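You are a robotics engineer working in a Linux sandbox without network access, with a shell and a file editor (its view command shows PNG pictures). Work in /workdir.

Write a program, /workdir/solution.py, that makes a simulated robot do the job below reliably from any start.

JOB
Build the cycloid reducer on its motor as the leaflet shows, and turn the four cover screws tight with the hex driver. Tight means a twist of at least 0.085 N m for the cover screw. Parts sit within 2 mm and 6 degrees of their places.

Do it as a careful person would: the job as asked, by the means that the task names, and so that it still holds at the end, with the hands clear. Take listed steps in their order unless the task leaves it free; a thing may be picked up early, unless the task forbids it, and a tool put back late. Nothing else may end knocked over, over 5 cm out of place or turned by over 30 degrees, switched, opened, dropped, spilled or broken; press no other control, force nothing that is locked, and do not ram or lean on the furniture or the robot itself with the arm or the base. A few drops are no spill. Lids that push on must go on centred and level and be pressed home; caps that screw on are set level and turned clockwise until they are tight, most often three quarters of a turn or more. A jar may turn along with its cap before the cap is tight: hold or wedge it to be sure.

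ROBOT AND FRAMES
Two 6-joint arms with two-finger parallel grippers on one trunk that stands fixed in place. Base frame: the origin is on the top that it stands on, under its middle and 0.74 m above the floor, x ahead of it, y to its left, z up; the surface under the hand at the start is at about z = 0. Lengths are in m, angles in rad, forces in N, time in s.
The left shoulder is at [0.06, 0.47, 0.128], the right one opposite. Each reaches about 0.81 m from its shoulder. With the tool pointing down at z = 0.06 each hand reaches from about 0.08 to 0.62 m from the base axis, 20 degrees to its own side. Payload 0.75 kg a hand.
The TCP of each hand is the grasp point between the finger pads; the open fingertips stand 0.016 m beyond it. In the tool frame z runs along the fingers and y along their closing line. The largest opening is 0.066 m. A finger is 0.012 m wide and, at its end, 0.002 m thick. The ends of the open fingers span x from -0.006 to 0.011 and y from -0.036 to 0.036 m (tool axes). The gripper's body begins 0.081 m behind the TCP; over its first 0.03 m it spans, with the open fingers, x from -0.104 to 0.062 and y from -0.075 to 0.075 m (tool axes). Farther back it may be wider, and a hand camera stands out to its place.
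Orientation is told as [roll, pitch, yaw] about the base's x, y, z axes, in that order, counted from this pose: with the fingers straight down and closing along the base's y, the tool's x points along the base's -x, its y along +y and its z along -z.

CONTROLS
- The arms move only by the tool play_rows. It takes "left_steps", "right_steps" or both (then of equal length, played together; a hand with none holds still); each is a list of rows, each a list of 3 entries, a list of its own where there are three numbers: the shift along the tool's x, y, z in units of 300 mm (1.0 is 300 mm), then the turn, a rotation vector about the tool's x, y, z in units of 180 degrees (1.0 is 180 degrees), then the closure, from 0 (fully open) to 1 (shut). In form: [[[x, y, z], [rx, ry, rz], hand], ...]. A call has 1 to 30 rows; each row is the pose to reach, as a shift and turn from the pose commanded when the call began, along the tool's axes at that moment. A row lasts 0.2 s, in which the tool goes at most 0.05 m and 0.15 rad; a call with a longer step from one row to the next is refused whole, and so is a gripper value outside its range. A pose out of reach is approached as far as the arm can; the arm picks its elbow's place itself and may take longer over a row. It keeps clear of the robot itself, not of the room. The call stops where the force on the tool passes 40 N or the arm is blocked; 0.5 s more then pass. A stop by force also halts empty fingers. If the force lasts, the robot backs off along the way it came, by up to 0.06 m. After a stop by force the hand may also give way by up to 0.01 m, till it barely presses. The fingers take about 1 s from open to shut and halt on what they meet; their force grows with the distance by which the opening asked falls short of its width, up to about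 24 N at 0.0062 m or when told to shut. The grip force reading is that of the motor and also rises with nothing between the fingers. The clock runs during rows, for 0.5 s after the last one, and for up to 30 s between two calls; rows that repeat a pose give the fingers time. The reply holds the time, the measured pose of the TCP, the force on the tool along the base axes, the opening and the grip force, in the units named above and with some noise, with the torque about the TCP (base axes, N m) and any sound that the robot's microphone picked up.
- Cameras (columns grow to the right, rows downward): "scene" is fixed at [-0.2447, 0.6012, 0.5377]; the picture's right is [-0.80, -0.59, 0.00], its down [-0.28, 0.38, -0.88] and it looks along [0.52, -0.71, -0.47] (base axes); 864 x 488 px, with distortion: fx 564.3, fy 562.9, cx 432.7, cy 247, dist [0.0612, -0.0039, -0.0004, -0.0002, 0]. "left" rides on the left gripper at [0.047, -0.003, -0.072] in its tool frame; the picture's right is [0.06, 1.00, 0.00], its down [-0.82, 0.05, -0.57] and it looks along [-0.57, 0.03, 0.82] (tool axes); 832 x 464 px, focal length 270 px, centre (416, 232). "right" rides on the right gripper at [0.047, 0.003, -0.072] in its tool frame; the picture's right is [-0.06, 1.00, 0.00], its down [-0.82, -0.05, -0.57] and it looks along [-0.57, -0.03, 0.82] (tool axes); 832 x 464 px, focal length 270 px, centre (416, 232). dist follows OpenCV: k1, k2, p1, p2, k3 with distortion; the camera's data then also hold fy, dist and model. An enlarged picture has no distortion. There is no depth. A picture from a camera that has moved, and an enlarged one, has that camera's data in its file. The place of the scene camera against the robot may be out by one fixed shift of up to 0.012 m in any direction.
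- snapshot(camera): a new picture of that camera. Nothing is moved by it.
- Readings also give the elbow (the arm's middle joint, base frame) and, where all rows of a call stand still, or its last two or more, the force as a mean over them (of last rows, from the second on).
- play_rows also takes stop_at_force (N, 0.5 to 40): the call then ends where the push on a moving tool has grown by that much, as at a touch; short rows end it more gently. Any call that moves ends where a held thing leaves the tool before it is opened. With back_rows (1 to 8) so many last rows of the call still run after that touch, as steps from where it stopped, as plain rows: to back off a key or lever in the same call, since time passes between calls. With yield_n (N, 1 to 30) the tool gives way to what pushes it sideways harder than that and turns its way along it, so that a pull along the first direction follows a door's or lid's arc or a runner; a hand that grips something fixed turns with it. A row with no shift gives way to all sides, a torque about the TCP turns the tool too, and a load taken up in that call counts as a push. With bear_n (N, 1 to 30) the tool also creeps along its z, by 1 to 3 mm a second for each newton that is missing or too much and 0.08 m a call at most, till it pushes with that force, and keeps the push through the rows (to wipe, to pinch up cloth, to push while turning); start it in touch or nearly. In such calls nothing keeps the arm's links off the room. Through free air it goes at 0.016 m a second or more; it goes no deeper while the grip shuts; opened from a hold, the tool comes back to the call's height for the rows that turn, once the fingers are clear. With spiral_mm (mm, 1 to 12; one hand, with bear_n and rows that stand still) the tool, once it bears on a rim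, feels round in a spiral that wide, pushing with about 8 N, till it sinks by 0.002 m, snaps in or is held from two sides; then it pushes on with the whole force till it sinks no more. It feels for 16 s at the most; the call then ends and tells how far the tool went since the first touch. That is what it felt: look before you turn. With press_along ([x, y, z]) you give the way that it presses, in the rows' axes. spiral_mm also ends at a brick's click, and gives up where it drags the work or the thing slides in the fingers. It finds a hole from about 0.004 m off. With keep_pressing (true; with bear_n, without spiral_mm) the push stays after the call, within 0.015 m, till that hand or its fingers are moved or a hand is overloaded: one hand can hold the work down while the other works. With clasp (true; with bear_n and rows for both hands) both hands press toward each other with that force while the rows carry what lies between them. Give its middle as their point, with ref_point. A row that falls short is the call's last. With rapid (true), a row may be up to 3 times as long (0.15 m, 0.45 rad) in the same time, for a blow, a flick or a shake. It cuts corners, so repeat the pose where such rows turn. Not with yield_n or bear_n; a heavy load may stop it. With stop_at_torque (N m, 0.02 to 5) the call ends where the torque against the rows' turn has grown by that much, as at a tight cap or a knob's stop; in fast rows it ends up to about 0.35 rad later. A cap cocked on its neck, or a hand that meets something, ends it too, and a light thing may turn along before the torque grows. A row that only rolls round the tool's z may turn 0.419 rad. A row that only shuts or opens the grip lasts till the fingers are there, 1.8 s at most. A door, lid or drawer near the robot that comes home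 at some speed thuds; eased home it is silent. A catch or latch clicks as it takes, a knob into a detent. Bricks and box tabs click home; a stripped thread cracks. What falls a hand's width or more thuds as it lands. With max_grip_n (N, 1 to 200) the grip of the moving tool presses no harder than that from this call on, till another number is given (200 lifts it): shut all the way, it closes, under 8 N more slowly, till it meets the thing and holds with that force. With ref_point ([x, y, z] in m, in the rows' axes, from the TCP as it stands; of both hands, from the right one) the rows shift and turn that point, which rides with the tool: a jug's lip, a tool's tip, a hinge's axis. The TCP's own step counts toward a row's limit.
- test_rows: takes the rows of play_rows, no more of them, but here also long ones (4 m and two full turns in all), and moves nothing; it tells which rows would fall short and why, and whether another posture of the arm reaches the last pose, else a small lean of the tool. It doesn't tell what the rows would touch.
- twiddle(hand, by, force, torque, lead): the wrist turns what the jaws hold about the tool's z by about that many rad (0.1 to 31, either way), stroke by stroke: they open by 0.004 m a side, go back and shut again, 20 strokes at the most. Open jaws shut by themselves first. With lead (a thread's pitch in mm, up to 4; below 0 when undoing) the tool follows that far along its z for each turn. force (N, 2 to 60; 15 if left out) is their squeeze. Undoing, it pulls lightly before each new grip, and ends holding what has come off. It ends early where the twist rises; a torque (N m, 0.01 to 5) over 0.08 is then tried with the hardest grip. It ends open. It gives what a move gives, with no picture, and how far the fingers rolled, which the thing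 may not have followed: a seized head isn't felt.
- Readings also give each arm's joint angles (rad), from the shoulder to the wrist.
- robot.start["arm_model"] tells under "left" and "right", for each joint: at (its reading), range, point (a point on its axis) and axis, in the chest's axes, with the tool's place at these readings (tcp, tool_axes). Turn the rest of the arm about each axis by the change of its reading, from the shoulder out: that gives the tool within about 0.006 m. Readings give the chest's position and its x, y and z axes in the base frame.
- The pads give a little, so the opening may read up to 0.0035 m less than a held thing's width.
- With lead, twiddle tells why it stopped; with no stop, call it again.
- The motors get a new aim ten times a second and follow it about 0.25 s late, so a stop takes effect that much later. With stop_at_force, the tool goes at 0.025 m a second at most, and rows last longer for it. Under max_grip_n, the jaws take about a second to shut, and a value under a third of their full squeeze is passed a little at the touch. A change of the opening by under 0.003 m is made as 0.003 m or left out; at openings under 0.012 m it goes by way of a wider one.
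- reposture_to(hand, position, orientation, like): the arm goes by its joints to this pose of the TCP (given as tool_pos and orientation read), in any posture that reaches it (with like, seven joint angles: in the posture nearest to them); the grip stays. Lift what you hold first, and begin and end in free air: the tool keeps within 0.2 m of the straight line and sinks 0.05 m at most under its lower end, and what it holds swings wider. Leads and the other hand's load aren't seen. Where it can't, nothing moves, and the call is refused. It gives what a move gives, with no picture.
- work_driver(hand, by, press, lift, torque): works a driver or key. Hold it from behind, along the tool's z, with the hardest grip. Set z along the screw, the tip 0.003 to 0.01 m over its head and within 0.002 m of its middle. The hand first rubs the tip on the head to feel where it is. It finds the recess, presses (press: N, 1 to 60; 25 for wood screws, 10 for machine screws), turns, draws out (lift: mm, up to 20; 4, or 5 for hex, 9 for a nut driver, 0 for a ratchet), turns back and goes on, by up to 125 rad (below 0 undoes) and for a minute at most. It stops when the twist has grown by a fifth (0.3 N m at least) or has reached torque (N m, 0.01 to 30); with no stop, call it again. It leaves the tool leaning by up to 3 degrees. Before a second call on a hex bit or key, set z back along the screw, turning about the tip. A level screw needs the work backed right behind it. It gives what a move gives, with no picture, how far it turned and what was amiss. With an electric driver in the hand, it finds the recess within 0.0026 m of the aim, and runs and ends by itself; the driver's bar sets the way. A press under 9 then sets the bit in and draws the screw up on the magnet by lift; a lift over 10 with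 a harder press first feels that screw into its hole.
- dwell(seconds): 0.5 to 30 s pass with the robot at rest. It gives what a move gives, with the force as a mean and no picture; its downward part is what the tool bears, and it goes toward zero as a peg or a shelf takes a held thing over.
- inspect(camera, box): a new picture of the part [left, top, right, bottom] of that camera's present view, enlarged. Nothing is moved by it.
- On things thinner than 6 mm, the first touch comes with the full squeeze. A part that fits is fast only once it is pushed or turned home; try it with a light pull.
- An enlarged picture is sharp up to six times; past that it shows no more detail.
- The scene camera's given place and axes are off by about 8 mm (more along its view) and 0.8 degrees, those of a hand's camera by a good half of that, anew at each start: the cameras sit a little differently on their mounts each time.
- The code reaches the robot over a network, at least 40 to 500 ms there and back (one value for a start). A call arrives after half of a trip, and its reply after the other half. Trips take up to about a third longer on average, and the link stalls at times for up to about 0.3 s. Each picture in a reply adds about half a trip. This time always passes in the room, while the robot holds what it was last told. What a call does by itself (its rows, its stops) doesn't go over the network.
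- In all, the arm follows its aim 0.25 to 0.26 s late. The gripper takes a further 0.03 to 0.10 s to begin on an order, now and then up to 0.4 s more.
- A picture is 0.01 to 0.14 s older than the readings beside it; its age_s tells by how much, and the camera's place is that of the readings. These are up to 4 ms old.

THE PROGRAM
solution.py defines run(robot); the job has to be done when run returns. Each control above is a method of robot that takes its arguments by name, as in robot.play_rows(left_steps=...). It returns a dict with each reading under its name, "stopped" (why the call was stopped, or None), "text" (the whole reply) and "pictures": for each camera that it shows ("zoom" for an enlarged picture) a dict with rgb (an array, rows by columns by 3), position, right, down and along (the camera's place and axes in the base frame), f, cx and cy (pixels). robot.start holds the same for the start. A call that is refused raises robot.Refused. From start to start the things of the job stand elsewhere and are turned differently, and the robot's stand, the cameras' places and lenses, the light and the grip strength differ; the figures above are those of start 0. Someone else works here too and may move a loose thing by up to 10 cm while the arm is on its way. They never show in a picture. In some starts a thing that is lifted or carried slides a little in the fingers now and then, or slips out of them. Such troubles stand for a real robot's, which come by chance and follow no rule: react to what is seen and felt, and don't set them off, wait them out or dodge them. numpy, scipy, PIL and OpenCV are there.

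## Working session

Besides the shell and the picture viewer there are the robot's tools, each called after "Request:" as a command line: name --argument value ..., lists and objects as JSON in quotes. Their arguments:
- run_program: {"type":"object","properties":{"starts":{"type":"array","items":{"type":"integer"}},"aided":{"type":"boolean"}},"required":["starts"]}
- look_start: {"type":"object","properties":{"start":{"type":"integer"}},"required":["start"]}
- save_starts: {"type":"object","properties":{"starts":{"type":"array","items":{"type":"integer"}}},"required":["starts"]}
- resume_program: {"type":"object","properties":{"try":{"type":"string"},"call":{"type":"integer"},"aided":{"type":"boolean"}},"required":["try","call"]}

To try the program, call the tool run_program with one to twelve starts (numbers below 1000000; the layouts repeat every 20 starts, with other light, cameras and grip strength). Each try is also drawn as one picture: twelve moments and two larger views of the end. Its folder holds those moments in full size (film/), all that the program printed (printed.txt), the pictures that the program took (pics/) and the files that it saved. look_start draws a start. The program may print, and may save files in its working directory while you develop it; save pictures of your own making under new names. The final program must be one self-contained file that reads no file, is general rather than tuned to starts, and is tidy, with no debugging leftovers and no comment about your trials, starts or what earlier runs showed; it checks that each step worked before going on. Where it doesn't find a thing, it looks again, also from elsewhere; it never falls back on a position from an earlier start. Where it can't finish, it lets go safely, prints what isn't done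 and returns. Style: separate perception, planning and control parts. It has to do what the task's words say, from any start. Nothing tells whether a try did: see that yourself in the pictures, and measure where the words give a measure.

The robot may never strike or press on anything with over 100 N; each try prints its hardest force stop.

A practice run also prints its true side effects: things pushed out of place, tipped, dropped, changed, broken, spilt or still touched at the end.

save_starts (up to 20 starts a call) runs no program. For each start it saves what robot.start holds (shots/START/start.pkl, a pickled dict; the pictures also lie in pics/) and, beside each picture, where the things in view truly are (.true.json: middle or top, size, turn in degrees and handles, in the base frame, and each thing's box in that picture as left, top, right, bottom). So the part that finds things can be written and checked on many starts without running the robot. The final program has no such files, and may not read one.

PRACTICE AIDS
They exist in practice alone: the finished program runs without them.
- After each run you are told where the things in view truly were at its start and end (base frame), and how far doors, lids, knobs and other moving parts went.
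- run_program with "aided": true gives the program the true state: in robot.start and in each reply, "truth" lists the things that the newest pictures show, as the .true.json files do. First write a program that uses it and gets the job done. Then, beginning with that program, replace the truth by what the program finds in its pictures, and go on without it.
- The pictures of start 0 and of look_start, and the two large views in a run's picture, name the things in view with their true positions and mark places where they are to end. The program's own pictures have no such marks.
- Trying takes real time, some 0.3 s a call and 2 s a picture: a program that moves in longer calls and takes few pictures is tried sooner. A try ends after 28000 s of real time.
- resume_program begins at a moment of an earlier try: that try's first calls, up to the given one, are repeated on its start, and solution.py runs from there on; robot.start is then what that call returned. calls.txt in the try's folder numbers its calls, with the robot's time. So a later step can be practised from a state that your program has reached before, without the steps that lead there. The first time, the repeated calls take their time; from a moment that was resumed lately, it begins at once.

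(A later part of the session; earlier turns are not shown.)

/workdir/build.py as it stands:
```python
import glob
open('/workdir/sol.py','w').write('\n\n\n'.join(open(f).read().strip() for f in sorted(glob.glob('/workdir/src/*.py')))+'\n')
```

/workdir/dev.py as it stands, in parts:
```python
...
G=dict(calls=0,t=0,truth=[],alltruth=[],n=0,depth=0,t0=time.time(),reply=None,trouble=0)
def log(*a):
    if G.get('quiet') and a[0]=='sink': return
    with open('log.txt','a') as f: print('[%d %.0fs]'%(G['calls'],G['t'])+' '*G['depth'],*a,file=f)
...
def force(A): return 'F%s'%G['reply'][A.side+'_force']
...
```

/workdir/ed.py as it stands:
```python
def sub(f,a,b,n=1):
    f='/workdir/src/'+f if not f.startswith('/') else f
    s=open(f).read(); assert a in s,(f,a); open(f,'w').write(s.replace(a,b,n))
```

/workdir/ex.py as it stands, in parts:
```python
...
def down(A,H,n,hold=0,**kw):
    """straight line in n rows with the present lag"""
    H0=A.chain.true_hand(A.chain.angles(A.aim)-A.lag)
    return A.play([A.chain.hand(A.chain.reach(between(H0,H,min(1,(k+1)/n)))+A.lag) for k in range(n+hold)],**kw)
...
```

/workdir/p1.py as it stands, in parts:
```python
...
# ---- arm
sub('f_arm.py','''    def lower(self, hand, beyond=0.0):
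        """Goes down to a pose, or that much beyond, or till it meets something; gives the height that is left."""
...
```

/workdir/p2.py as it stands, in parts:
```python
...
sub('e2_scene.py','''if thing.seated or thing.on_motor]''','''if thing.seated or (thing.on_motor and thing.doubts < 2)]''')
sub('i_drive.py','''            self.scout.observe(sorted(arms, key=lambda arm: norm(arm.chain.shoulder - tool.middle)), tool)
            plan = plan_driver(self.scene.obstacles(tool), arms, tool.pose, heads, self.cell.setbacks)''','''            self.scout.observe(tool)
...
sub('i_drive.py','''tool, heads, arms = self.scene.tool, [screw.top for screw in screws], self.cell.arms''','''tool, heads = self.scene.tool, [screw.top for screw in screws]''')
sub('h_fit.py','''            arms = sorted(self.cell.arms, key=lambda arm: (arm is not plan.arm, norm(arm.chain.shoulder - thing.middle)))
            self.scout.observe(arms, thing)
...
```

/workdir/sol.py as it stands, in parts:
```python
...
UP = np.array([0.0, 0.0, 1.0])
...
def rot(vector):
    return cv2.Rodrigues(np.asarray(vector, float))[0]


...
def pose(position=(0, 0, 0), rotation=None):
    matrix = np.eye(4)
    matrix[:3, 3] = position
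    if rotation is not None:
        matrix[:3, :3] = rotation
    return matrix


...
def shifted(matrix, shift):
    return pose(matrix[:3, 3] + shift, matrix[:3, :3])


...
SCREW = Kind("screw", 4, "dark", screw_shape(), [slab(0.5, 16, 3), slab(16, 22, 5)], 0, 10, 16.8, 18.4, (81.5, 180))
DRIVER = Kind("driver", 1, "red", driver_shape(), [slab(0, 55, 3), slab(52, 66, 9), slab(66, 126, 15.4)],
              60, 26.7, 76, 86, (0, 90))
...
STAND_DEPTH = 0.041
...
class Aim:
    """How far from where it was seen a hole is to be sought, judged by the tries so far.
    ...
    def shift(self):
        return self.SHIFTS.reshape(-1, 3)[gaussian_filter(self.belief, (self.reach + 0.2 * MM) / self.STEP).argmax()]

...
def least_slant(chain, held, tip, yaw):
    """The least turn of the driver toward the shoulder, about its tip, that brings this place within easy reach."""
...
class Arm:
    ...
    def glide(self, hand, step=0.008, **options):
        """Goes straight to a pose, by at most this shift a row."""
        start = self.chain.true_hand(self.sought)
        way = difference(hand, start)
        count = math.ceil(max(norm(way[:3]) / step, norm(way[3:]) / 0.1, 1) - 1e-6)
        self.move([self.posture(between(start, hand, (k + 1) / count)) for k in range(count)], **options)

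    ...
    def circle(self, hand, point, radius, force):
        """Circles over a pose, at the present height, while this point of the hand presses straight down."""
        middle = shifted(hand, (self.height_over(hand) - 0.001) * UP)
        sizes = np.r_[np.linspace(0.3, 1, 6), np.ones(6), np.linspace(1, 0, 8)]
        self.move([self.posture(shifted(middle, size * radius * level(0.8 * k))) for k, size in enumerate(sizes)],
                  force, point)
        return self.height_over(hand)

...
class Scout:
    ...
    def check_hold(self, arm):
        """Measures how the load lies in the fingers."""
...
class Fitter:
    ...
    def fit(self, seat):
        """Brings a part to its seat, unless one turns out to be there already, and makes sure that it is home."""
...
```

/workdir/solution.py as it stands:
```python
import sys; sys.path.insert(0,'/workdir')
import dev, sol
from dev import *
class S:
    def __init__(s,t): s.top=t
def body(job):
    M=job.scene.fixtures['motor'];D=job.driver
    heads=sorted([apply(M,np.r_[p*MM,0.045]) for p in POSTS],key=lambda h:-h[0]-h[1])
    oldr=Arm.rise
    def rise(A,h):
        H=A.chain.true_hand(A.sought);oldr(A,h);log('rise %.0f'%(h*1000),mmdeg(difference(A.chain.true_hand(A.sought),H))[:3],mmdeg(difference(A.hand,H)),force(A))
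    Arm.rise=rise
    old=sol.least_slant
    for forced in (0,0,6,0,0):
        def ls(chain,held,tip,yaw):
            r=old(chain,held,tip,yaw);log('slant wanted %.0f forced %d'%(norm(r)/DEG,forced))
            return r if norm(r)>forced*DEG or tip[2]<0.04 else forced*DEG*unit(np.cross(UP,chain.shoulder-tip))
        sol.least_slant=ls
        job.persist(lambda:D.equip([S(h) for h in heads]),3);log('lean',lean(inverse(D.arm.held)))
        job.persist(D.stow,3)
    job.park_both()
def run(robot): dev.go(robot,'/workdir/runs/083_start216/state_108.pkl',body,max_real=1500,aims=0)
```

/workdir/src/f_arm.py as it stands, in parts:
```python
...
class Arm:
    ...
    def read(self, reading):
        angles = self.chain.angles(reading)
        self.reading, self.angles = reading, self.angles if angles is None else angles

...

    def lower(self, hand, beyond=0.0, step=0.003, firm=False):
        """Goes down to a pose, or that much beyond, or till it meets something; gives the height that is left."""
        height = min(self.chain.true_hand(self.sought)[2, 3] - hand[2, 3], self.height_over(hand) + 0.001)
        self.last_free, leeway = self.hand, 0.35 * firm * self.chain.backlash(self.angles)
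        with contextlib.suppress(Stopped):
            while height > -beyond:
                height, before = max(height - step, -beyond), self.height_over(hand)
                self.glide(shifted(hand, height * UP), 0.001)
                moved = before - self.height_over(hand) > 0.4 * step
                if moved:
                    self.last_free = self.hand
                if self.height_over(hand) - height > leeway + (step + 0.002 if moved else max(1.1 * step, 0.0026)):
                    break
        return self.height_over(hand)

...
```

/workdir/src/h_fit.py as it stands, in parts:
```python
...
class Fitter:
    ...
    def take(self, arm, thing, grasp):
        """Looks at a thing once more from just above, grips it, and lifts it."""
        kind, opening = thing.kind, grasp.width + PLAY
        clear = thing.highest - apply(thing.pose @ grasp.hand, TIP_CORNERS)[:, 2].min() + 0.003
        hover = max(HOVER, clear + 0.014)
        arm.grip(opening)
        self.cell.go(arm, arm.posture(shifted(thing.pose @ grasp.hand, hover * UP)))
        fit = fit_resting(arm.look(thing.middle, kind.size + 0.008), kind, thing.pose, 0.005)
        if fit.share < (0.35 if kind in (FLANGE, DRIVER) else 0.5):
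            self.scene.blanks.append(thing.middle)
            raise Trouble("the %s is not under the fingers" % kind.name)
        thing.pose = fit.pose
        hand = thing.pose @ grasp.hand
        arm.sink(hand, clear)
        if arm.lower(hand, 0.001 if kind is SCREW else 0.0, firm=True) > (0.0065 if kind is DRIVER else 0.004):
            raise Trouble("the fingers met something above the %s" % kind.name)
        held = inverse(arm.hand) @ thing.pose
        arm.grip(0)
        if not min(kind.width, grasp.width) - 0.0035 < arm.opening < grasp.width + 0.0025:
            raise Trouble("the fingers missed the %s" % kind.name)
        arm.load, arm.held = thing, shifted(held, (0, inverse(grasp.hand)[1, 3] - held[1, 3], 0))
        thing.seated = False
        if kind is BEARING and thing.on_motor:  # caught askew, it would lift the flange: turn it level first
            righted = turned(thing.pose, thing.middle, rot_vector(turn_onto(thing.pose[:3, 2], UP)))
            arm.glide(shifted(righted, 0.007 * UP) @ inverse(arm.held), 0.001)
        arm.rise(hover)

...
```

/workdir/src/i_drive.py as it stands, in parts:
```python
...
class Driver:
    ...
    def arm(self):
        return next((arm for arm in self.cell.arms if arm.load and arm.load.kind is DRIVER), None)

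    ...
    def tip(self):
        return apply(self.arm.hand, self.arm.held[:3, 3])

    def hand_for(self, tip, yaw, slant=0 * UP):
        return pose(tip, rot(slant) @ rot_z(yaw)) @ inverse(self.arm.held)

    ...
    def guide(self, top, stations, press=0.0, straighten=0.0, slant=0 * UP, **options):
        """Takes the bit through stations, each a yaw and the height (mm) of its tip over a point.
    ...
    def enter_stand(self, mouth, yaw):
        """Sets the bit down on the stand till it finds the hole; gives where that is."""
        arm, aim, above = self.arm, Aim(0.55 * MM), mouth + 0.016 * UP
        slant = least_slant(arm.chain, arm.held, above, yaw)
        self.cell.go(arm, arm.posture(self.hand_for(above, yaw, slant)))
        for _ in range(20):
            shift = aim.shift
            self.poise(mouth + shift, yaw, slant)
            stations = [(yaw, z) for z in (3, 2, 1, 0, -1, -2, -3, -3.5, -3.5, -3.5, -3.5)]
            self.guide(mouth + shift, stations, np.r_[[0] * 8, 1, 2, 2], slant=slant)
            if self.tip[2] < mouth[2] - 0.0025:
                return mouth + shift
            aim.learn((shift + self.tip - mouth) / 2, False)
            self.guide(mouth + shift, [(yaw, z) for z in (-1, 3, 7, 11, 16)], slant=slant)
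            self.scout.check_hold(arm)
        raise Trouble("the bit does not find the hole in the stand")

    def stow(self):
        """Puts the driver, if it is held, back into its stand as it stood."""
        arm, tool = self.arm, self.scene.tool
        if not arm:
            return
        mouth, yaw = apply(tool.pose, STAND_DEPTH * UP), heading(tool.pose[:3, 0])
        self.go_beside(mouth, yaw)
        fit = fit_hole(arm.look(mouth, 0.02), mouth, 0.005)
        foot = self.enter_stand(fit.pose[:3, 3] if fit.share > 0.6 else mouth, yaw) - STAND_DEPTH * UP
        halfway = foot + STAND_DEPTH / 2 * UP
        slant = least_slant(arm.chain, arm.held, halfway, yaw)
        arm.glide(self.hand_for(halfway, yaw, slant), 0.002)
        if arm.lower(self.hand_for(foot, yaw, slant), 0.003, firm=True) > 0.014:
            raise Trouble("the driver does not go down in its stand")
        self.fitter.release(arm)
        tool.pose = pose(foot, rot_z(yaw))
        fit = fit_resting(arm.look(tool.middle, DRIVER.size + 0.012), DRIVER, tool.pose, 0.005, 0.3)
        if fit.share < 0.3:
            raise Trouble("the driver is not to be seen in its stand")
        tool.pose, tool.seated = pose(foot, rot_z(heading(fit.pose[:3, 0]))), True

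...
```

```bash
cd /workdir && grep -v "sink\|_hole\|fallen\|seen-rest\|take\|stow\|resting\|slant" runs/089_start216/log.txt | sed 's/^\[[0-9]* [0-9]*s\] *//' | cut -c1-100
```

```text
lower -> [ 0.6 -0.1  2.5 -0.2 -0.2  0.3] F[-2.9, 10.8, -2.0]
rise 71 [ 0.   0.  71.3] [-0.6  0.4 69.3  0.3  0.1 -0. ] F[-6.1, 15.5, -3.1]
034_held_driver 0.69/582 [-0.6  0.6 -0.5 -1.5 -1.3 -0.1]  0.1s
lean lean 37
035_held_driver 0.70/592 [ 0.1 -0.1 -0.  -0.4 -0.2  0.6]  0.1s
enter_stand -> shift [0. 0. 0.] tip [-0.1 -1.  -2.8] hy 29
lower -> [ 0.7  0.2  0.1 -0.4 -0.1  0.3] F[0.3, -1.6, 2.0]
rise 65 [-3.8  9.3 65. ] [-4.9 10.1 64.1  0.2  0.2 -0.3] F[4.3, -10.1, -2.2]
lower -> [ 0.6  0.4  1.9 -0.1  0.1  0.1] F[2.2, -5.0, 0.6]
rise 71 [ 0.  -0.  71.3] [ 0.1  0.4 71.   0.1  0.  -0. ] F[-6.6, 17.3, -4.2]
040_held_driver 0.69/600 [-0.6  0.8 -0.1 -1.9 -0.7 -0.2]  0.1s
lean lean 37
041_held_driver 0.74/611 [ 0.1 -0.   0.1 -0.6 -0.2  0.6]  0.1s
043_held_driver 0.63/604 [-0.1  0.3  0.2  0.2  0.   0.1]  0.1s
044_held_driver 0.61/603 [-0.   0.1  0.1 -0.1 -0.1 -0.1]  0.1s
045_held_driver 0.64/601 [-0.1  0.  -0.   0.1 -0.  -0.2]  0.2s
046_held_driver 0.67/550 [ 0.1 -0.1 -0.3  3.5  1.8  0. ]  0.2s
enter_stand -> shift [-0.2  0.2  0. ] tip [ 0.1  0.9 -3.9] hy 28
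lower -> [ 0.  -0.7 -0.5 -0.2 -0.1 -0.1] F[-0.6, 2.2, 4.7]
rise 62 [-0.   0.  62.2] [-0.4  0.1 61.3 -0.  -0.  -0.1] F[-5.1, 12.7, -3.2]
lower -> [ 0.2  0.4  0.7 -0.2 -0.2  0.2] F[1.9, -6.0, 1.0]
rise 71 [-0.  -0.  71.3] [-0.9 -0.7 71.1  0.2  0.2 -0. ] F[-5.4, 15.4, -3.7]
050_held_driver 0.68/584 [-0.6  0.5 -0.7 -0.7 -0.2  0.2]  0.1s
lean lean 39
051_held_driver 0.71/618 [-0.3  0.3  0.3 -1.9 -1.2 -0.6]  0.2s
053_held_driver 0.68/597 [ 0.2 -0.1 -0.2  1.2  0.8  0.3]  0.2s
054_held_driver 0.68/601 [ 0.3 -0.3  0.1  0.2  0.3  0.8]  0.1s
055_held_driver 0.67/602 [ 0.   0.1  0.  -0.3 -0.2  0.2]  0.1s
056_held_driver 0.68/587 [-0.4  0.5 -0.1  1.   0.1 -0.9]  0.1s
057_held_driver 0.67/606 [ 0.4 -0.5  0.1 -1.1 -0.2  0.8]  0.1s
058_held_driver 0.68/618 [-0.4  0.5  0.2 -1.1 -0.9 -0.7]  0.2s
059_held_driver 0.63/618 [ 0.   0.   0.   0.1 -0.1 -0.2]  0.2s
060_held_driver 0.68/556 [ 0.   0.1 -0.2  3.4  1.7 -0.1]  0.2s
enter_stand -> shift [-0.2  1.   0. ] tip [ 0.6  0.3 -3.3] hy 28
lower -> [ 0.7 -0.9  0.  -0.3 -0.1  0. ] F[-0.2, -0.5, 2.4]
rise 64 [ 0. -0. 64.] [-1.8 -1.5 67.6 -0.4  0.1 -0.4] F[-6.7, 16.9, -3.0]
lower -> [-0.1 -0.6  1.1 -0.  -0.  -0.3] F[2.2, -5.3, 2.3]
rise 72 [-3.8  9.3 71.6] [-4.2  8.6 67.4  0.7  0.2 -0.3] F[8.6, -21.1, 2.6]
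064_held_driver 0.68/587 [-0.5  0.9  0.2 -0.8 -1.1 -0.1]  0.1s
lean lean 38
065_held_driver 0.71/615 [-0.2  0.3  0.3 -1.9 -1.  -0.1]  0.1s
067_held_driver 0.62/612 [-0.  -0.  -0.   0.1  0.1  0.1]  0.1s
068_held_driver 0.62/608 [-0.   0.   0.   0.1  0.1 -0.1]  0.1s
069_held_driver 0.62/608 [ 0.  -0.   0.   0.   0.1  0.2]  0.1s
070_held_driver 0.67/580 [ 0.1 -0.2 -0.3  1.8  1.1  0.3]  0.2s
071_held_driver 0.63/613 [-0.1  0.1  0.2 -2.1 -1.  -0.3]  0.2s
072_held_driver 0.62/616 [-0.  -0.1  0.  -0.1 -0.1 -0.2]  0.1s
073_held_driver 0.66/616 [ 0.   0.  -0.   0.   0.1  0.1]  0.1s
enter_stand -> shift [ 1.  -0.4  0. ] tip [ 1.2 -1.3 -3.9] hy 28
lower -> [-0.1 -0.3  0.6 -0.2 -0.1  0.2] F[-0.1, -3.9, 8.1]
rise 67 [-3.8  9.3 67.2] [-4.4  8.3 68.  -0.  -0.2 -0.2] F[-7.0, 17.3, -4.0]
lower -> [ 0.7 -1.  33.1 -0.5 -0.3  0. ] F[1.5, -1.2, 3.0]
TROUBLE Trouble('the fingers met something above the driver')
rise 35 [-0. -0. 35.] [ 1.1 -0.6 37.3 -0.  -0.3  0.1] F[-7.0, 17.9, -3.4]
lower -> [ 1.3 -1.  30.4 -0.7 -0.2  0.2] F[0.3, -0.2, 2.8]
TROUBLE Trouble('the fingers met something above the driver')
rise 35 [ 0.  0. 35.] [ 0.3 -0.2 34.9 -0.2  0.  -0.1] F[-6.1, 15.2, -2.7]
lower -> [-0.  -0.6  6.3 -0.2 -0.3 -0.3] F[0.0, -1.5, 1.8]
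rise 71 [-0.  -0.  71.3] [-1.3 -1.1 72.6  0.2  0.2 -0.4] F[-6.1, 17.7, -4.4]
081_held_driver 0.72/567 [-0.6  0.7 -0.2 -0.7 -1.2  0.5]  0.1s
lean lean 38
082_held_driver 0.76/572 [ 0.  -0.1  0.  -0.3 -0.2 -0.4]  0.1s
enter_stand -> shift [0. 0. 0.] tip [-0.3  0.3 -8.1] hy 27
lower -> [ 0.4  0.5 -0.6 -0.2 -0.   0.3] F[-5.5, 14.1, -0.8]
rise 62 [-0.   0.  62.4] [-0.6 -0.4 63.6 -0.3  0.2 -0.3] F[-6.6, 17.0, -2.9]
```

```bash
cd /workdir && grep -n "firm" src/*.py; PYTHONPATH=. python3 - <<'E'
from ed import sub
sub('f_arm.py','''    def lower(self, hand, beyond=0.0, step=0.003, firm=False):
        """Goes down to a pose, or that much beyond, or till it meets something; gives the height that is left."""
''','''    def lower(self, hand, beyond=0.0, step=0.003, patience=0.0):
        """Goes down to a pose, or that much beyond, or till it meets something; gives the height that is left.

        patience is the share of the joints' backlash by which the hand may lag without being taken for held up.
        """
''')
sub('f_arm.py','0.35 * firm * self.chain.backlash','patience * self.chain.backlash')
sub('h_fit.py','''        if arm.lower(hand, 0.001 if kind is SCREW else 0.0, firm=True) > (0.0065 if kind is DRIVER else 0.004):
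''','''        patience, slack = (0.7, 0.0065) if kind is DRIVER else (0.35, 0.004)
        if arm.lower(hand, 0.001 if kind in (SCREW, DRIVER) else 0.0, patience=patience) > slack:
''')
sub('i_drive.py','0.003, firm=True) > 0.014','0.003, patience=0.7) > 0.014')
sub('i_drive.py','''            stations = [(yaw, z) for z in (3, 2, 1, 0, -1, -2, -3, -3.5, -3.5, -3.5, -3.5)]
            self.guide(mouth + shift, stations, np.r_[[0] * 8, 1, 2, 2], slant=slant)
''','''            stations = [(yaw, z) for z in (3, 2, 1, 0, -1, -2) + (-3,) * 6]
            self.guide(mouth + shift, stations, np.r_[[0] * 7, 1, 2, 3, 4, 4], slant=slant)
''')
E
python3 build.py && python3 lint.py; python3 - <<'E'
s=open('solution.py').read()
s=s.replace("    old=sol.least_slant\n","""    oldl=Aim.learn
    def learn(s,sh,e): log('miss aim',s.shift[:2]*1000,'poised',G['poised']*1000,'tip',(2*sh-s.shift)*1000,force(D.arm));oldl(s,sh,e)
    Aim.learn=learn
    old=sol.least_slant
""")
open('solution.py','w').write(s)
E
```

```text
src/f_arm.py:133:    def lower(self, hand, beyond=0.0, step=0.003, firm=False):
src/f_arm.py:136:        self.last_free, leeway = self.hand, 0.35 * firm * self.chain.backlash(self.angles)
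src/h_fit.py:26:        if arm.lower(hand, 0.001 if kind is SCREW else 0.0, firm=True) > (0.0065 if kind is DRIVER else 0.004):
src/i_drive.py:143:        if arm.lower(self.hand_for(foot, yaw, slant), 0.003, firm=True) > 0.014:
blank lines 20 # Geometry.  A pose is a 4 x 4 matrix; lengths are
```

Request:
resume_program --try "083_start216" --call 108 --aided true

```text
start 216: the program ran to its end; ended at 817 s after 419 calls; force stops 0; side effects: none; picture: runs/090_start216/film.png
truly, at the start (base frame, m): ring roller middle [0.298, 0.286, 0.008], turned -166.0 degrees; ring roller middle [0.267, 0.397, 0.008], turned 29.0 degrees; ring roller middle [0.246, 0.438, 0.008], turned 48.0 degrees; ring roller middle [0.462, 0.224, 0.008], turned 119.0 degrees; ring roller middle [0.206, 0.466, 0.008], turned 140.0 degrees; ring roller middle [0.386, 0.189, 0.008], turned 130.0 degrees; ring roller middle [0.169, 0.081, 0.008], turned 41.0 degrees; eccentric cam middle [0.312, 0.225, 0.009], turned 43.0 degrees; cycloid disc middle [0.407, 0.298, 0.009], turned 110.0 degrees; output flange middle [0.425, -0.075, 0.025], turned -156.0 degrees; output bearing middle [0.151, -0.202, 0.006], turned 29.0 degrees; reducer cover middle [0.372, -0.286, 0.01], turned 97.0 degrees; cover screw middle [0.388, -0.177, 0.004], turned -137.0 degrees; cover screw middle [0.49, 0.176, 0.004], turned 63.0 degrees; cover screw middle [0.246, 0.107, 0.004], turned -162.0 degrees; cover screw middle [0.44, -0.15, 0.004], turned -11.0 degrees
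truly, at the end (base frame, m): ring roller middle [0.298, 0.286, 0.008], turned -166.0 degrees; ring roller middle [0.267, 0.397, 0.008], turned 29.0 degrees; ring roller middle [0.246, 0.438, 0.008], turned 48.0 degrees; ring roller middle [0.462, 0.224, 0.008], turned 119.0 degrees; ring roller middle [0.206, 0.466, 0.008], turned 140.0 degrees; ring roller middle [0.386, 0.189, 0.008], turned 130.0 degrees; ring roller middle [0.169, 0.081, 0.008], turned 41.0 degrees; eccentric cam middle [0.312, 0.225, 0.009], turned 43.0 degrees; cycloid disc middle [0.407, 0.298, 0.009], turned 110.0 degrees; output flange middle [0.425, -0.075, 0.025], turned -156.0 degrees; output bearing middle [0.151, -0.202, 0.006], turned 29.0 degrees; reducer cover middle [0.372, -0.286, 0.01], turned 97.0 degrees; cover screw middle [0.388, -0.177, 0.004], turned -137.0 degrees; cover screw middle [0.49, 0.176, 0.004], turned 63.0 degrees; cover screw middle [0.246, 0.107, 0.004], turned -162.0 degrees; cover screw middle [0.44, -0.15, 0.004], turned -11.0 degrees
calls 527 sim 817 real 472 troubles 0
```

```bash
cd /workdir && grep -v "sink\|_hole\|fallen\|seen-rest\|take\|stow\|resting\|slant\|rise" runs/090_start216/log.txt | sed 's/^\[[0-9]* [0-9]*s\] *//' | cut -c1-100
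```

```text
lower -> [ 0.2  0.5  2.2  0.2 -0.  -0.1] F[-2.9, 9.6, 1.5]
034_held_driver 0.68/567 [-1.   1.5 -0.5  0.2 -0.3  0.1]  0.1s
lean lean 39
035_held_driver 0.70/590 [-0.2  0.3  0.3 -1.9 -1.1 -0.2]  0.1s
miss aim [0. 0.] poised [0.3 0.  3.4] tip [ 1.6 -1.4 -0.4] F[4.6, -10.9, 9.1]
037_held_driver 0.60/578 [-0.2  0.4  0.2  0.3  0.1  0.1]  0.2s
miss aim [-0.2  0.2] poised [-0.3  0.4  4.9] tip [ 0.6 -0.5 -0.4] F[1.8, -2.3, 1.7]
038_held_driver 0.66/546 [ 0.2 -0.4 -0.4  2.9  1.7  0.1]  0.2s
miss aim [-0.4  0.2] poised [-0.5  1.2  2.4] tip [-0.7  0.6 -1.9] F[1.8, -3.2, 2.5]
039_held_driver 0.66/552 [ 0.  -0.  -0.  -0.5 -0.2  0. ]  0.1s
enter_stand -> shift [0.  0.2 0. ] tip [-0.7  0.5 -6.3] hy 28
lower -> [ 0.2 -0.  -0.5 -0.2 -0.  -0.2] F[-2.5, 9.2, 4.3]
lower -> [0.7 0.2 0.7 0.1 0.1 0.1] F[-5.3, 14.2, -0.9]
043_held_driver 0.69/576 [-0.5  0.8 -0.5 -0.2 -0.1 -0.1]  0.1s
lean lean 39
044_held_driver 0.69/585 [ 0.1 -0.2  0.  -0.3 -0.1  0.4]  0.2s
enter_stand -> shift [0. 0. 0.] tip [-0.7  1.8 -4.3] hy 29
lower -> [ 0.2  0.6 -0.2 -0.4 -0.2 -0. ] F[2.7, -6.3, 6.0]
lower -> [-0.1  1.5 -3.9  0.1  0.1 -0.1] F[-6.8, 15.0, 0.3]
049_held_driver 0.68/628 [-0.2  0.5 -0.3 -0.5 -0.4  0.6]  0.1s
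lean lean 38
050_held_driver 0.70/630 [-0.1  0.1 -0.1 -0.  -0.1  0. ]  0.1s
miss aim [0. 0.] poised [0.8 0.2 3.3] tip [ 0.7 -0.6 -0.4] F[-2.3, 4.6, 1.8]
052_held_driver 0.71/632 [-0.   0.2  0.1  1.   0.5 -0.1]  0.1s
miss aim [-0.2  0.2] poised [-0.1 -0.8  4.7] tip [-0.1  0.  -2. ] F[3.1, -6.2, 3.3]
053_held_driver 0.71/634 [-0.3  0.7 -2.5 -2.2 -1.  -0.2]  0.2s
miss aim [-0.2  0.2] poised [-1.  -0.7  3.3] tip [ 0.  -2.4 -0.1] F[0.8, -1.6, 2.0]
054_held_driver 0.68/593 [-0.2  0.3  0.   1.7  0.8 -0.2]  0.1s
miss aim [0.  0.4] poised [1.  0.5 4.8] tip [ 0.6 -0.1 -2.1] F[-0.1, -0.3, 1.7]
055_held_driver 0.69/596 [ 0.  -0.  -0.  -0.2 -0.1  0.2]  0.1s
miss aim [-0.6  0.4] poised [-1.2 -0.6  6.5] tip [-0.2 -0.1 -2.1] F[3.7, -6.1, 3.3]
056_held_driver 0.68/620 [ 0.1 -0.2  0.1 -0.8 -0.4 -0.1]  0.1s
miss aim [0.2 0.8] poised [0.5 0.2 2.7] tip [ 0.2  0.8 -0.7] F[-3.1, 10.1, 0.8]
057_held_driver 0.69/636 [ 0.2 -0.3  0.  -0.8 -0.3  0.1]  0.1s
miss aim [-1.  0.] poised [-0.1  0.2  1.5] tip [-1.2 -0.2 -0.2] F[-1.5, 2.9, 2.3]
058_held_driver 0.67/640 [-0.  -0.   0.  -0.5 -0.2  0.1]  0.1s
miss aim [1. 0.] poised [-0.6  0.2  4.9] tip [ 2.4 -1.2  0. ] F[-0.6, 3.6, 2.2]
059_held_driver 0.67/624 [-0.1  0.4  0.1  1.1  0.6  0.1]  0.1s
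miss aim [0.6 0.6] poised [ 0.4 -0.8  4.3] tip [ 0.7 -0.4 -2.1] F[2.7, -5.8, 4.6]
060_held_driver 0.68/638 [ 0.1 -0.3 -0.  -1.2 -0.7 -0.2]  0.1s
miss aim [-0.6  1. ] poised [-1.   0.2  3.2] tip [ 1.  -0.2 -0.2] F[-0.8, 2.0, 1.3]
061_held_driver 0.71/633 [-0.1  0.2  0.1  0.9  0.4  0.2]  0.1s
miss aim [-0.8  1. ] poised [-0.5 -0.7  3.9] tip [ 0.7  1.1 -0.1] F[2.9, -5.8, 5.4]
062_held_driver 0.70/627 [-0.   0.   0.   0.4  0.2 -0.1]  0.1s
miss aim [-0.6 -1. ] poised [-0.2  0.3  3.3] tip [-0.2 -1.2 -0.4] F[3.4, -8.9, 8.0]
063_held_driver 0.68/594 [-0.2  0.3 -0.   1.1  0.5 -0.1]  0.1s
miss aim [-1.2  0.6] poised [-0.7 -1.6  7.8] tip [-1.2 -0.7 -0.4] F[-1.6, 3.4, 1.6]
064_held_driver 0.69/591 [-0.   0.   0.   0.1  0.1 -0. ]  0.1s
miss aim [1.2 0.8] poised [-0.1  0.7  5.7] tip [ 1.9  0.1 -0.4] F[-0.5, 0.7, 3.6]
065_held_driver 0.69/589 [-0.  -0.   0.   0.1 -0.  -0.1]  0.1s
miss aim [-0.8  1.2] poised [-0.6  0.1  5.6] tip [-0.6  0.2 -0.8] F[3.2, -7.3, 3.2]
066_held_driver 0.68/592 [-0.   0.   0.  -0.1 -0.   0. ]  0.1s
miss aim [ 0.6 -1.2] poised [-0.   0.6  3.2] tip [ 0.3 -0.7 -2.3] F[-0.6, 2.4, 0.0]
067_held_driver 0.69/585 [-0.   0.1  0.   0.3  0.1  0.1]  0.1s
miss aim [0.4 1.6] poised [-0.1  0.7  3.2] tip [ 0.7  1.4 -0.2] F[-2.2, 2.7, 3.1]
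068_held_driver 0.69/583 [-0.  0.  0.  0.  0.  0.]  0.1s
miss aim [-1.2 -1. ] poised [0.5 1.3 3.5] tip [-1.7 -2.  -0. ] F[2.0, -7.0, 7.8]
069_held_driver 0.68/582 [ 0.  -0.   0.   0.1  0.1  0. ]  0.1s
miss aim [-1.2  1.2] poised [-0.7 -1.   5.3] tip [ 0.1  0.4 -0.3] F[3.1, -7.8, 7.9]
070_held_driver 0.68/570 [-0.1  0.1  0.   0.7  0.2 -0.4]  0.1s
enter_stand -> shift [ 0.8 -1.2  0. ] tip [ 0.3 -0.6 -6.3] hy 27
lower -> [ 0.2 -0.4  1.6 -0.5 -0.3  0.2] F[0.0, -3.6, 10.5]
lower -> [-0.8  0.8 -2.   0.1  0.2 -0. ] F[-0.4, 2.0, 0.4]
074_held_driver 0.69/631 [-0.2  0.5 -0.6 -0.5 -0.3 -0.4]  0.1s
lean lean 38
075_held_driver 0.73/633 [-0.1  0.1 -0.  -0.2 -0.1  0.3]  0.1s
miss aim [0. 0.] poised [0.1 0.7 2.3] tip [-1.2  0.4 -0.4] F[-1.5, 4.2, 2.9]
077_held_driver 0.66/632 [-0.2  0.2 -0.   0.  -0.2 -0.8]  0.1s
miss aim [0.2 0. ] poised [-0.5  0.6  1.1] tip [ 1.5  0.2 -0.5] F[1.0, -1.8, 5.7]
078_held_driver 0.68/594 [-0.   0.2  0.   1.4  0.9  0.6]  0.1s
enter_stand -> shift [ 0.  -0.2  0. ] tip [ 0.2  0.3 -5.9] hy 30
lower -> [ 0.6 -0.2 -0.5 -0.3 -0.3  0.1] F[1.0, -3.1, 8.0]
lower -> [ 0.2 -0.1  1.5  0.  -0.2 -0.2] F[0.7, -1.2, 3.0]
082_held_driver 0.68/566 [-0.8  0.8 -0.5  0.1 -0.5  0.5]  0.1s
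lean lean 39
083_held_driver 0.69/601 [-0.1  0.1  0.3 -2.1 -1.3 -0.4]  0.2s
miss aim [0. 0.] poised [0.3 1.5 1.1] tip [-0.9 -1.1 -0.2] F[-6.5, 15.6, -2.7]
085_held_driver 0.64/560 [ 0.1 -0.1 -0.3  2.6  1.5  0.2]  0.2s
enter_stand -> shift [0.2 0.2 0. ] tip [-0.1  1.4 -6.6] hy 29
lower -> [ 0.7 -0.5 -1.  -0.6 -0.2  0.4] F[-3.8, 10.9, 0.0]
```

```bash
cd /workdir && PYTHONPATH=. python3 - <<'E'
from ed import sub
sub('i_drive.py','''            if self.tip[2] < mouth[2] - 0.0025:
                return mouth + shift
''','''            if self.tip[2] < mouth[2] - 0.0012:  # caught in the hole: let it swing upright and slide in
                over = shifted(self.hand_for(mouth + shift, yaw, slant), DRIVER.hold * (UP - rot(slant) @ UP))
                arm.circle(over, arm.held[:3, 3], 0.002, 4)
                self.scout.check_hold(arm)
                if self.tip[2] < mouth[2] - 0.003:
                    return mouth + shift
''')
E
python3 build.py && python3 lint.py; sed -i 's/for forced in (0,0,6,0,0)/for forced in (6,0,8,4,0,6)/' solution.py; grep -n "def enter_stand" -A45 src/i_drive.py
```

```text
blank lines 20 # Geometry.  A pose is a 4 x 4 matrix; lengths are
114:    def enter_stand(self, mouth, yaw):
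115-        """Sets the bit down on the stand till it finds the hole; gives where that is."""
116-        arm, aim, above = self.arm, Aim(0.55 * MM), mouth + 0.016 * UP
117-        slant = least_slant(arm.chain, arm.held, above, yaw)
118-        self.cell.go(arm, arm.posture(self.hand_for(above, yaw, slant)))
119-        for _ in range(20):
120-            shift = aim.shift
121-            self.poise(mouth + shift, yaw, slant)
122-            stations = [(yaw, z) for z in (3, 2, 1, 0, -1, -2) + (-3,) * 6]
123-            self.guide(mouth + shift, stations, np.r_[[0] * 7, 1, 2, 3, 4, 4], slant=slant)
124-            if self.tip[2] < mouth[2] - 0.0012:  # caught in the hole: let it swing upright and slide in
125-                over = shifted(self.hand_for(mouth + shift, yaw, slant), DRIVER.hold * (UP - rot(slant) @ UP))
126-                arm.circle(over, arm.held[:3, 3], 0.002, 4)
127-                self.scout.check_hold(arm)
128-                if self.tip[2] < mouth[2] - 0.003:
129-                    return mouth + shift
130-            aim.learn((shift + self.tip - mouth) / 2, False)
131-            self.guide(mouth + shift, [(yaw, z) for z in (-1, 3, 7, 11, 16)], slant=slant)
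132-            self.scout.check_hold(arm)
133-        raise Trouble("the bit does not find the hole in the stand")
134-
135-    def stow(self):
136-        """Puts the driver, if it is held, back into its stand as it stood."""
137-        arm, tool = self.arm, self.scene.tool
138-        if not arm:
139-            return
140-        mouth, yaw = apply(tool.pose, STAND_DEPTH * UP), heading(tool.pose[:3, 0])
141-        self.go_beside(mouth, yaw)
142-        fit = fit_hole(arm.look(mouth, 0.02), mouth, 0.005)
143-        foot = self.enter_stand(fit.pose[:3, 3] if fit.share > 0.6 else mouth, yaw) - STAND_DEPTH * UP
144-        halfway = foot + STAND_DEPTH / 2 * UP
145-        slant = least_slant(arm.chain, arm.held, halfway, yaw)
146-        arm.glide(self.hand_for(halfway, yaw, slant), 0.002)
147-        if arm.lower(self.hand_for(foot, yaw, slant), 0.003, patience=0.7) > 0.014:
148-            raise Trouble("the driver does not go down in its stand")
149-        self.fitter.release(arm)
150-        tool.pose = pose(foot, rot_z(yaw))
151-        fit = fit_resting(arm.look(tool.middle, DRIVER.size + 0.012), DRIVER, tool.pose, 0.005, 0.3)
152-        if fit.share < 0.3:
153-            raise Trouble("the driver is not to be seen in its stand")
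154-        tool.pose, tool.seated = pose(foot, rot_z(heading(fit.pose[:3, 0]))), True
155-
156-    def sight(self, screw, low, high):
157-        """Measures a screw's head from beside the driver, with this at one yaw after another if need be."""
158-        arm, motor = self.arm, self.scene.fixtures["motor"]
159-        place = pose([*apply(inverse(motor), screw.top)[:2], TIGHT_HEIGHT])
```

Request:
resume_program --try "083_start216" --call 108 --aided true

```text
start 216: the program ran to its end; ended at 863 s after 444 calls; force stops 0; side effects: none; picture: runs/091_start216/film.png
truly, at the start (base frame, m): ring roller middle [0.298, 0.286, 0.008], turned -166.0 degrees; ring roller middle [0.267, 0.397, 0.008], turned 29.0 degrees; ring roller middle [0.246, 0.438, 0.008], turned 48.0 degrees; ring roller middle [0.462, 0.224, 0.008], turned 119.0 degrees; ring roller middle [0.206, 0.466, 0.008], turned 140.0 degrees; ring roller middle [0.386, 0.189, 0.008], turned 130.0 degrees; ring roller middle [0.169, 0.081, 0.008], turned 41.0 degrees; eccentric cam middle [0.312, 0.225, 0.009], turned 43.0 degrees; cycloid disc middle [0.407, 0.298, 0.009], turned 110.0 degrees; output flange middle [0.425, -0.075, 0.025], turned -156.0 degrees; output bearing middle [0.151, -0.202, 0.006], turned 29.0 degrees; reducer cover middle [0.372, -0.286, 0.01], turned 97.0 degrees; cover screw middle [0.388, -0.177, 0.004], turned -137.0 degrees; cover screw middle [0.49, 0.176, 0.004], turned 63.0 degrees; cover screw middle [0.246, 0.107, 0.004], turned -162.0 degrees; cover screw middle [0.44, -0.15, 0.004], turned -11.0 degrees
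truly, at the end (base frame, m): ring roller middle [0.298, 0.286, 0.008], turned -166.0 degrees; ring roller middle [0.267, 0.397, 0.008], turned 29.0 degrees; ring roller middle [0.246, 0.438, 0.008], turned 48.0 degrees; ring roller middle [0.462, 0.224, 0.008], turned 119.0 degrees; ring roller middle [0.206, 0.466, 0.008], turned 140.0 degrees; ring roller middle [0.386, 0.189, 0.008], turned 130.0 degrees; ring roller middle [0.169, 0.081, 0.008], turned 41.0 degrees; eccentric cam middle [0.312, 0.225, 0.009], turned 43.0 degrees; cycloid disc middle [0.407, 0.298, 0.009], turned 110.0 degrees; output flange middle [0.425, -0.075, 0.025], turned -156.0 degrees; output bearing middle [0.151, -0.202, 0.006], turned 29.0 degrees; reducer cover middle [0.372, -0.286, 0.01], turned 97.0 degrees; cover screw middle [0.388, -0.177, 0.004], turned -137.0 degrees; cover screw middle [0.49, 0.176, 0.004], turned 63.0 degrees; cover screw middle [0.246, 0.107, 0.004], turned -162.0 degrees; cover screw middle [0.44, -0.15, 0.004], turned -11.0 degrees
calls 552 sim 863 real 481 troubles 0
```

```bash
cd /workdir && grep -v "sink\|_hole\|fallen\|seen-rest\|take\|stow\|rise" runs/091_start216/log.txt | sed 's/^\[[0-9]* [0-9]*s\] *//' | cut -c1-100
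```

```text
033_resting_driver 0.61/277 [ 2.   0.5 -1.4  0.1  0.  -1.1]  0.0s
lower -> [ 0.4  0.1  1.7 -0.4 -0.3  0. ] F[-1.8, 3.9, 0.0]
034_held_driver 0.68/566 [-0.5  0.4 -0.5 -0.5 -0.1  0.5]  0.1s
lean lean 39
035_held_driver 0.70/597 [-0.1  0.1  0.2 -1.8 -1.   0.2]  0.1s
slant wanted 0 forced 6
circle -> [ -0.4   0.9 -16.9   1.2   0.7   0.1] F[4.9, -12.6, 1.1] (0.002, 4)
037_held_driver 0.60/541 [-0.1  0.4 -0.1  4.1  1.7 -0.6]  0.2s
enter_stand -> shift [0. 0. 0.] tip [  0.   -0.5 -16.6] hy 28
slant wanted 0 forced 6
lower -> [ 0.3 -0.7 -0.5 -0.1  0.   0. ] F[-1.0, 4.6, 5.6]
038_resting_driver 0.60/274 [-0.1 -0.4  0.1  0.  -0.1  0.7]  0.1s
040_resting_driver 0.62/269 [ 1.8  0.5 -1.4  0.1  0.1 -1.1]  0.1s
lower -> [ 0.9  0.4 -2.5  0.1 -0.1  0.1] F[2.2, -5.5, 1.4]
041_held_driver 0.67/628 [-0.1 -0.3 -0.3 -1.1 -0.2  0.7]  0.1s
lean lean 38
042_held_driver 0.69/630 [-0.1  0.2 -0.  -0.1 -0.   0.3]  0.1s
slant wanted 0 forced 0
circle -> [ -1.4   1.2 -18.8   1.1   0.5  -0.1] F[-0.4, 2.2, -6.0] (0.002, 4)
044_held_driver 0.48/637 [ 0.  -0.4  0.1 -3.5 -2.5 -1.8]  0.2s
enter_stand -> shift [0. 0. 0.] tip [  0.4  -1.3 -18.4] hy 27
slant wanted 0 forced 0
lower -> [ 0.4 -0.2 -0.2 -0.2 -0.3  0.1] F[6.9, -17.8, 3.9]
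045_resting_driver 0.50/596 [-1.2 -0.3 -0.   0.4 -0.8  1. ]  0.1s
047_resting_driver 0.63/279 [ 1.6  0.1 -0.4  0.2 -0.2 -1.5]  0.0s
lower -> [ 0.3  0.1  2.2 -0.4 -0.1 -0.2] F[-2.3, 7.0, 0.9]
048_held_driver 0.69/585 [-0.4  0.6 -0.2 -1.4 -1.1  0.1]  0.1s
lean lean 38
049_held_driver 0.72/604 [ 0.1 -0.1  0.1 -0.8 -0.4  0.3]  0.1s
slant wanted 0 forced 8
miss aim [0. 0.] poised [-0.4 -0.5  4.6] tip [ 1.8 -0.1 -0.1] F[1.4, -3.5, 6.1]
051_held_driver 0.66/592 [-0.3  0.5  0.1  0.1 -0.  -0.3]  0.2s
miss aim [-0.2  0. ] poised [ 0.3 -1.8  7.9] tip [ 2.2 -0.9  0.1] F[1.8, -4.1, 6.6]
052_held_driver 0.66/582 [-0.2  0.  -0.1  0.7 -0.1 -1.4]  0.2s
miss aim [-0.4  0. ] poised [1.6 0.7 4.2] tip [ 0.3 -0.7 -0.1] F[-0.1, 2.6, 1.9]
053_held_driver 0.68/555 [ 0.5 -0.5 -0.2  2.   1.8  1.6]  0.2s
circle -> [  0.3   2.4 -16.1   1.    0.5   0.1] F[2.2, -6.9, -0.2] (0.002, 4)
054_held_driver 0.62/517 [-0.7  1.3  0.   4.1  2.1 -0.3]  0.1s
enter_stand -> shift [-0.4  0.4  0. ] tip [  0.7  -0.8 -15.9] hy 27
slant wanted 0 forced 8
lower -> [ 1.2 -0.  -1.1 -0.7 -0.3  0.2] F[2.4, -7.1, 5.4]
055_resting_driver 0.57/262 [ 0.6 -1.  -0.6  0.1  0.   0.9]  0.1s
057_resting_driver 0.62/279 [ 2.2  0.4 -1.4  0.  -0.  -0.9]  0.0s
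lower -> [ 0.3 -0.   0.2 -0.1 -0.  -0.1] F[2.5, -6.8, 2.4]
058_held_driver 0.67/579 [-0.4  0.6 -0.3 -0.4 -0.2  0.4]  0.1s
lean lean 39
059_held_driver 0.71/590 [ 0.  -0.1  0.  -0.4 -0.2 -0.1]  0.1s
slant wanted 0 forced 4
circle -> [ -1.    1.5 -19.7   1.4   0.5  -0.1] F[1.5, -3.4, -1.9] (0.002, 4)
061_held_driver 0.55/559 [-0.1  0.3  0.   1.5  0.5 -0.3]  0.2s
enter_stand -> shift [0. 0. 0.] tip [ -0.4  -0.1 -19.4] hy 27
slant wanted 0 forced 4
lower -> [-0.2 -0.4 -0.7 -0.1 -0.3 -0.1] F[2.4, -4.3, 6.9]
062_resting_driver 0.60/281 [-0.6 -0.4  0.  -0.1 -0.1 -0.3]  0.1s
064_resting_driver 0.61/279 [ 2.2  0.3 -1.3  0.   0.  -1.1]  0.0s
lower -> [ 0.2  0.8 -1.6  0.1 -0.2  0. ] F[3.5, -7.0, 1.8]
065_held_driver 0.67/618 [-0.4  0.4 -0.3 -0.4 -0.6  0.9]  0.1s
lean lean 38
066_held_driver 0.72/617 [-0.   0.1 -0.   0.   0.  -0. ]  0.1s
slant wanted 0 forced 0
miss aim [0. 0.] poised [ 0.1 -0.5  3.4] tip [-0.   1.8 -0.7] F[1.0, -3.5, 6.4]
068_held_driver 0.72/596 [-0.2  0.4 -0.   0.6  0.3 -0.2]  0.1s
miss aim [ 0.  -0.2] poised [-0.7 -0.1  5.8] tip [-0.8 -0.4 -0.5] F[-4.9, 10.3, -0.9]
069_held_driver 0.68/584 [-0.   0.1  0.   0.7  0.3 -0.2]  0.1s
circle -> [ -0.9   2.5 -18.3   1.1   0.4   0.2] F[-3.6, 9.3, -4.8] (0.002, 4)
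070_held_driver 0.48/641 [ 0.3 -0.8 -0.  -3.4 -1.4 -0.3]  0.2s
enter_stand -> shift [ 0.4 -0.2  0. ] tip [  0.8  -0.6 -18. ] hy 26
slant wanted 0 forced 0
lower -> [ 0.   0.8 -0.7 -0.4 -0.3  0.2] F[1.8, -5.5, 4.9]
071_resting_driver 0.50/491 [-0.3 -0.7 -0.3  0.1  0.   0.7]  0.1s
073_resting_driver 0.61/282 [ 1.4  0.4 -1.5 -0.   0.  -1.5]  0.0s
lower -> [-0.2  0.4 -4.   0.1  0.1 -0.2] F[-3.3, 8.9, -1.5]
074_held_driver 0.71/630 [ 0.1 -0.2 -0.9 -0.4 -0.5  0.5]  0.1s
lean lean 38
075_held_driver 0.74/631 [-0.1  0.1 -0.  -0.  -0.  -0.1]  0.1s
slant wanted 0 forced 6
miss aim [0. 0.] poised [ 0.4 -0.1  2.3] tip [-0.1 -0.9 -1. ] F[1.6, -1.6, 3.1]
077_held_driver 0.73/630 [ 0.  -0.1  0.  -0.2 -0.   0.1]  0.1s
miss aim [0.  0.2] poised [-0.1  0.   5.8] tip [ 0.3 -2.2 -0.2] F[1.1, -4.1, 3.4]
078_held_driver 0.71/624 [-0.1  0.3  0.   1.3  0.6 -0.1]  0.1s
miss aim [0.  0.4] poised [-0.1 -0.4  3.9] tip [ 1.6  0.4 -0.4] F[-0.1, 3.3, 4.3]
079_held_driver 0.70/624 [-0.1  0.1  0.  -0.  -0.2 -0.4]  0.1s
miss aim [-0.4  0.4] poised [-0.5 -0.5  4.5] tip [-0.  -0.5 -0.3] F[2.5, -4.0, 7.0]
080_held_driver 0.70/615 [-0.   0.1  0.   0.3  0.2 -0. ]  0.1s
miss aim [-0.4  0.6] poised [-0.   0.1  4.5] tip [ 1.4 -0.9 -0.3] F[5.4, -11.4, 6.5]
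081_held_driver 0.69/590 [-0.1  0.2 -0.   1.4  0.7 -0.1]  0.1s
miss aim [-0.6  0.6] poised [ 0.1 -0.7  3.4] tip [-0.8 -0.5 -0.5] F[0.0, 2.2, 3.8]
082_held_driver 0.66/587 [-0.   0.   0.1  0.2  0.2  0.3]  0.1s
miss aim [-0.2  1. ] poised [-0.4  1.1  1.3] tip [-0.6 -0.  -0.4] F[-1.2, 3.2, 0.8]
083_held_driver 0.68/589 [-0.1  0.1 -0.  -0.4 -0.3 -0.5]  0.2s
miss aim [0. 1.] poised [ 1.  -0.7  6. ] tip [ 1.4 -0.6 -0.5] F[2.5, -3.6, 5.0]
084_held_driver 0.67/578 [0.1 0.  0.1 1.  0.6 0.2]  0.2s
miss aim [-0.4  1. ] poised [-0.2 -0.2  5.3] tip [-0.2 -0.6 -0.4] F[3.3, -7.4, 6.0]
085_held_driver 0.67/574 [-0.   0.   0.   0.1  0.1  0.1]  0.1s
miss aim [-0.2  1.2] poised [ 1.9 -0.5  5.5] tip [-0.2 -0.1 -0.4] F[4.1, -8.2, 7.6]
086_held_driver 0.68/571 [-0.1  0.1 -0.   0.5  0.2 -0.3]  0.1s
miss aim [-1.  -0.8] poised [-0.2 -0.3  5.4] tip [-1.1 -1.2 -0.4] F[-1.1, 2.2, 2.7]
087_held_driver 0.65/568 [ 0.  -0.   0.   0.   0.   0.1]  0.1s
miss aim [0.  1.4] poised [1.4 0.5 4.6] tip [ 0.4  1.1 -0.6] F[-0.7, 2.1, 2.3]
088_held_driver 0.66/567 [-0.1  0.   0.   0.   0.1 -0.1]  0.1s
miss aim [ 1.  -0.8] poised [-0.2 -0.3  5.1] tip [ 3.5 -2.3 -0.4] F[1.6, -3.9, 4.1]
089_held_driver 0.67/566 [-0.   0.1  0.   0.3  0.1 -0.1]  0.1s
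circle -> [ -0.7   2.3 -19.2   1.1   0.5   0.4] F[3.9, -8.3, 0.2] (0.002, 4)
090_held_driver 0.58/545 [-0.4  0.7 -0.1  2.7  1.2 -0.4]  0.1s
enter_stand -> shift [ 0.8 -0.8  0. ] tip [  1.   -1.9 -19.2] hy 26
slant wanted 0 forced 6
lower -> [ 0.7 -0.4 -1.3 -0.5 -0.2  0.1] F[1.3, -3.2, 9.4]
091_resting_driver 0.54/263 [-0.9  0.8 -0.5  0.2  0.   1.1]  0.1s
```

```bash
cd /workdir && PYTHONPATH=. python3 - <<'E'
from ed import sub
sub('i_drive.py','''                self.scout.check_hold(arm)
                if self.tip[2] < mouth[2] - 0.003:
                    return mouth + shift
''','''                if self.tip[2] < mouth[2] - 0.003:
                    return shifted(over, -STAND_DEPTH * UP)
''')
sub('i_drive.py','''        """Sets the bit down on the stand till it finds the hole; gives where that is."""''','''        """Sets the bit down on the stand till it finds the hole; gives the hand's pose with the driver right down."""''')
sub('i_drive.py','''        foot = self.enter_stand(fit.pose[:3, 3] if fit.share > 0.6 else mouth, yaw) - STAND_DEPTH * UP
        halfway = foot + STAND_DEPTH / 2 * UP
        slant = least_slant(arm.chain, arm.held, halfway, yaw)
        arm.glide(self.hand_for(halfway, yaw, slant), 0.002)
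        if arm.lower(self.hand_for(foot, yaw, slant), 0.003, patience=0.7) > 0.014:
''','''        mouth = fit.pose[:3, 3] if fit.share > 0.6 else mouth
        foot = mouth - STAND_DEPTH * UP
        if arm.lower(self.enter_stand(mouth, yaw), 0.003, patience=0.7) > 0.014:
''')
E
python3 build.py && python3 lint.py; sed -i "/spy(Driver,'enter_stand'/c\\    spy(Driver,'enter_stand',lambda s,m,y:'seen-rest %s'%((m-apply(s.scene.tool.pose,STAND_DEPTH*UP))*1000),lambda r,s,m,y:'tip %s hy %.0f'%((s.tip-m)*1000,heading(s.arm.hand[:3,1])/DEG))" dev.py; cat stub.py; cp stub.py solution.py
```

```text
blank lines 20 # Geometry.  A pose is a 4 x 4 matrix; lengths are
import sys; sys.path.insert(0,'/workdir'); import dev
def run(robot): dev.go(robot,max_trouble=14,max_real=8500,aims=0)
```

```bash
cd /workdir && awk 'NR%8==0{print $1,$4}' mem.log | head -20 | tr '\n' ';'; ls -l --time-style=full-iso runs/084_start*/film.png | awk '{print $7,$9}'; rm -rf v/src_092; cp -r src v/src_092; cp sol.py v/sol_092.py; cp sol.py solution.py; python3 -c "import solution; print('ok')"
```

```text
03:39:10 1533;03:47:10 1517;03:55:10 1525;04:03:10 1529;04:11:10 1532;04:19:10 1532;04:27:10 1534;04:35:10 798;04:43:11 606;04:51:11 585;04:59:11 374;05:07:11 364;05:15:11 358;05:23:11 359;05:31:11 367;05:39:11 489;05:47:11 456;05:55:11 532;06:03:11 462;06:11:11 436;00:00:00.000000000 runs/084_start222/film.png
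00:00:00.000000000 runs/084_start224/film.png
00:00:00.000000000 runs/084_start229/film.png
00:00:00.000000000 runs/084_start232/film.png
00:00:00.000000000 runs/084_start234/film.png
00:00:00.000000000 runs/084_start236/film.png
ok
```

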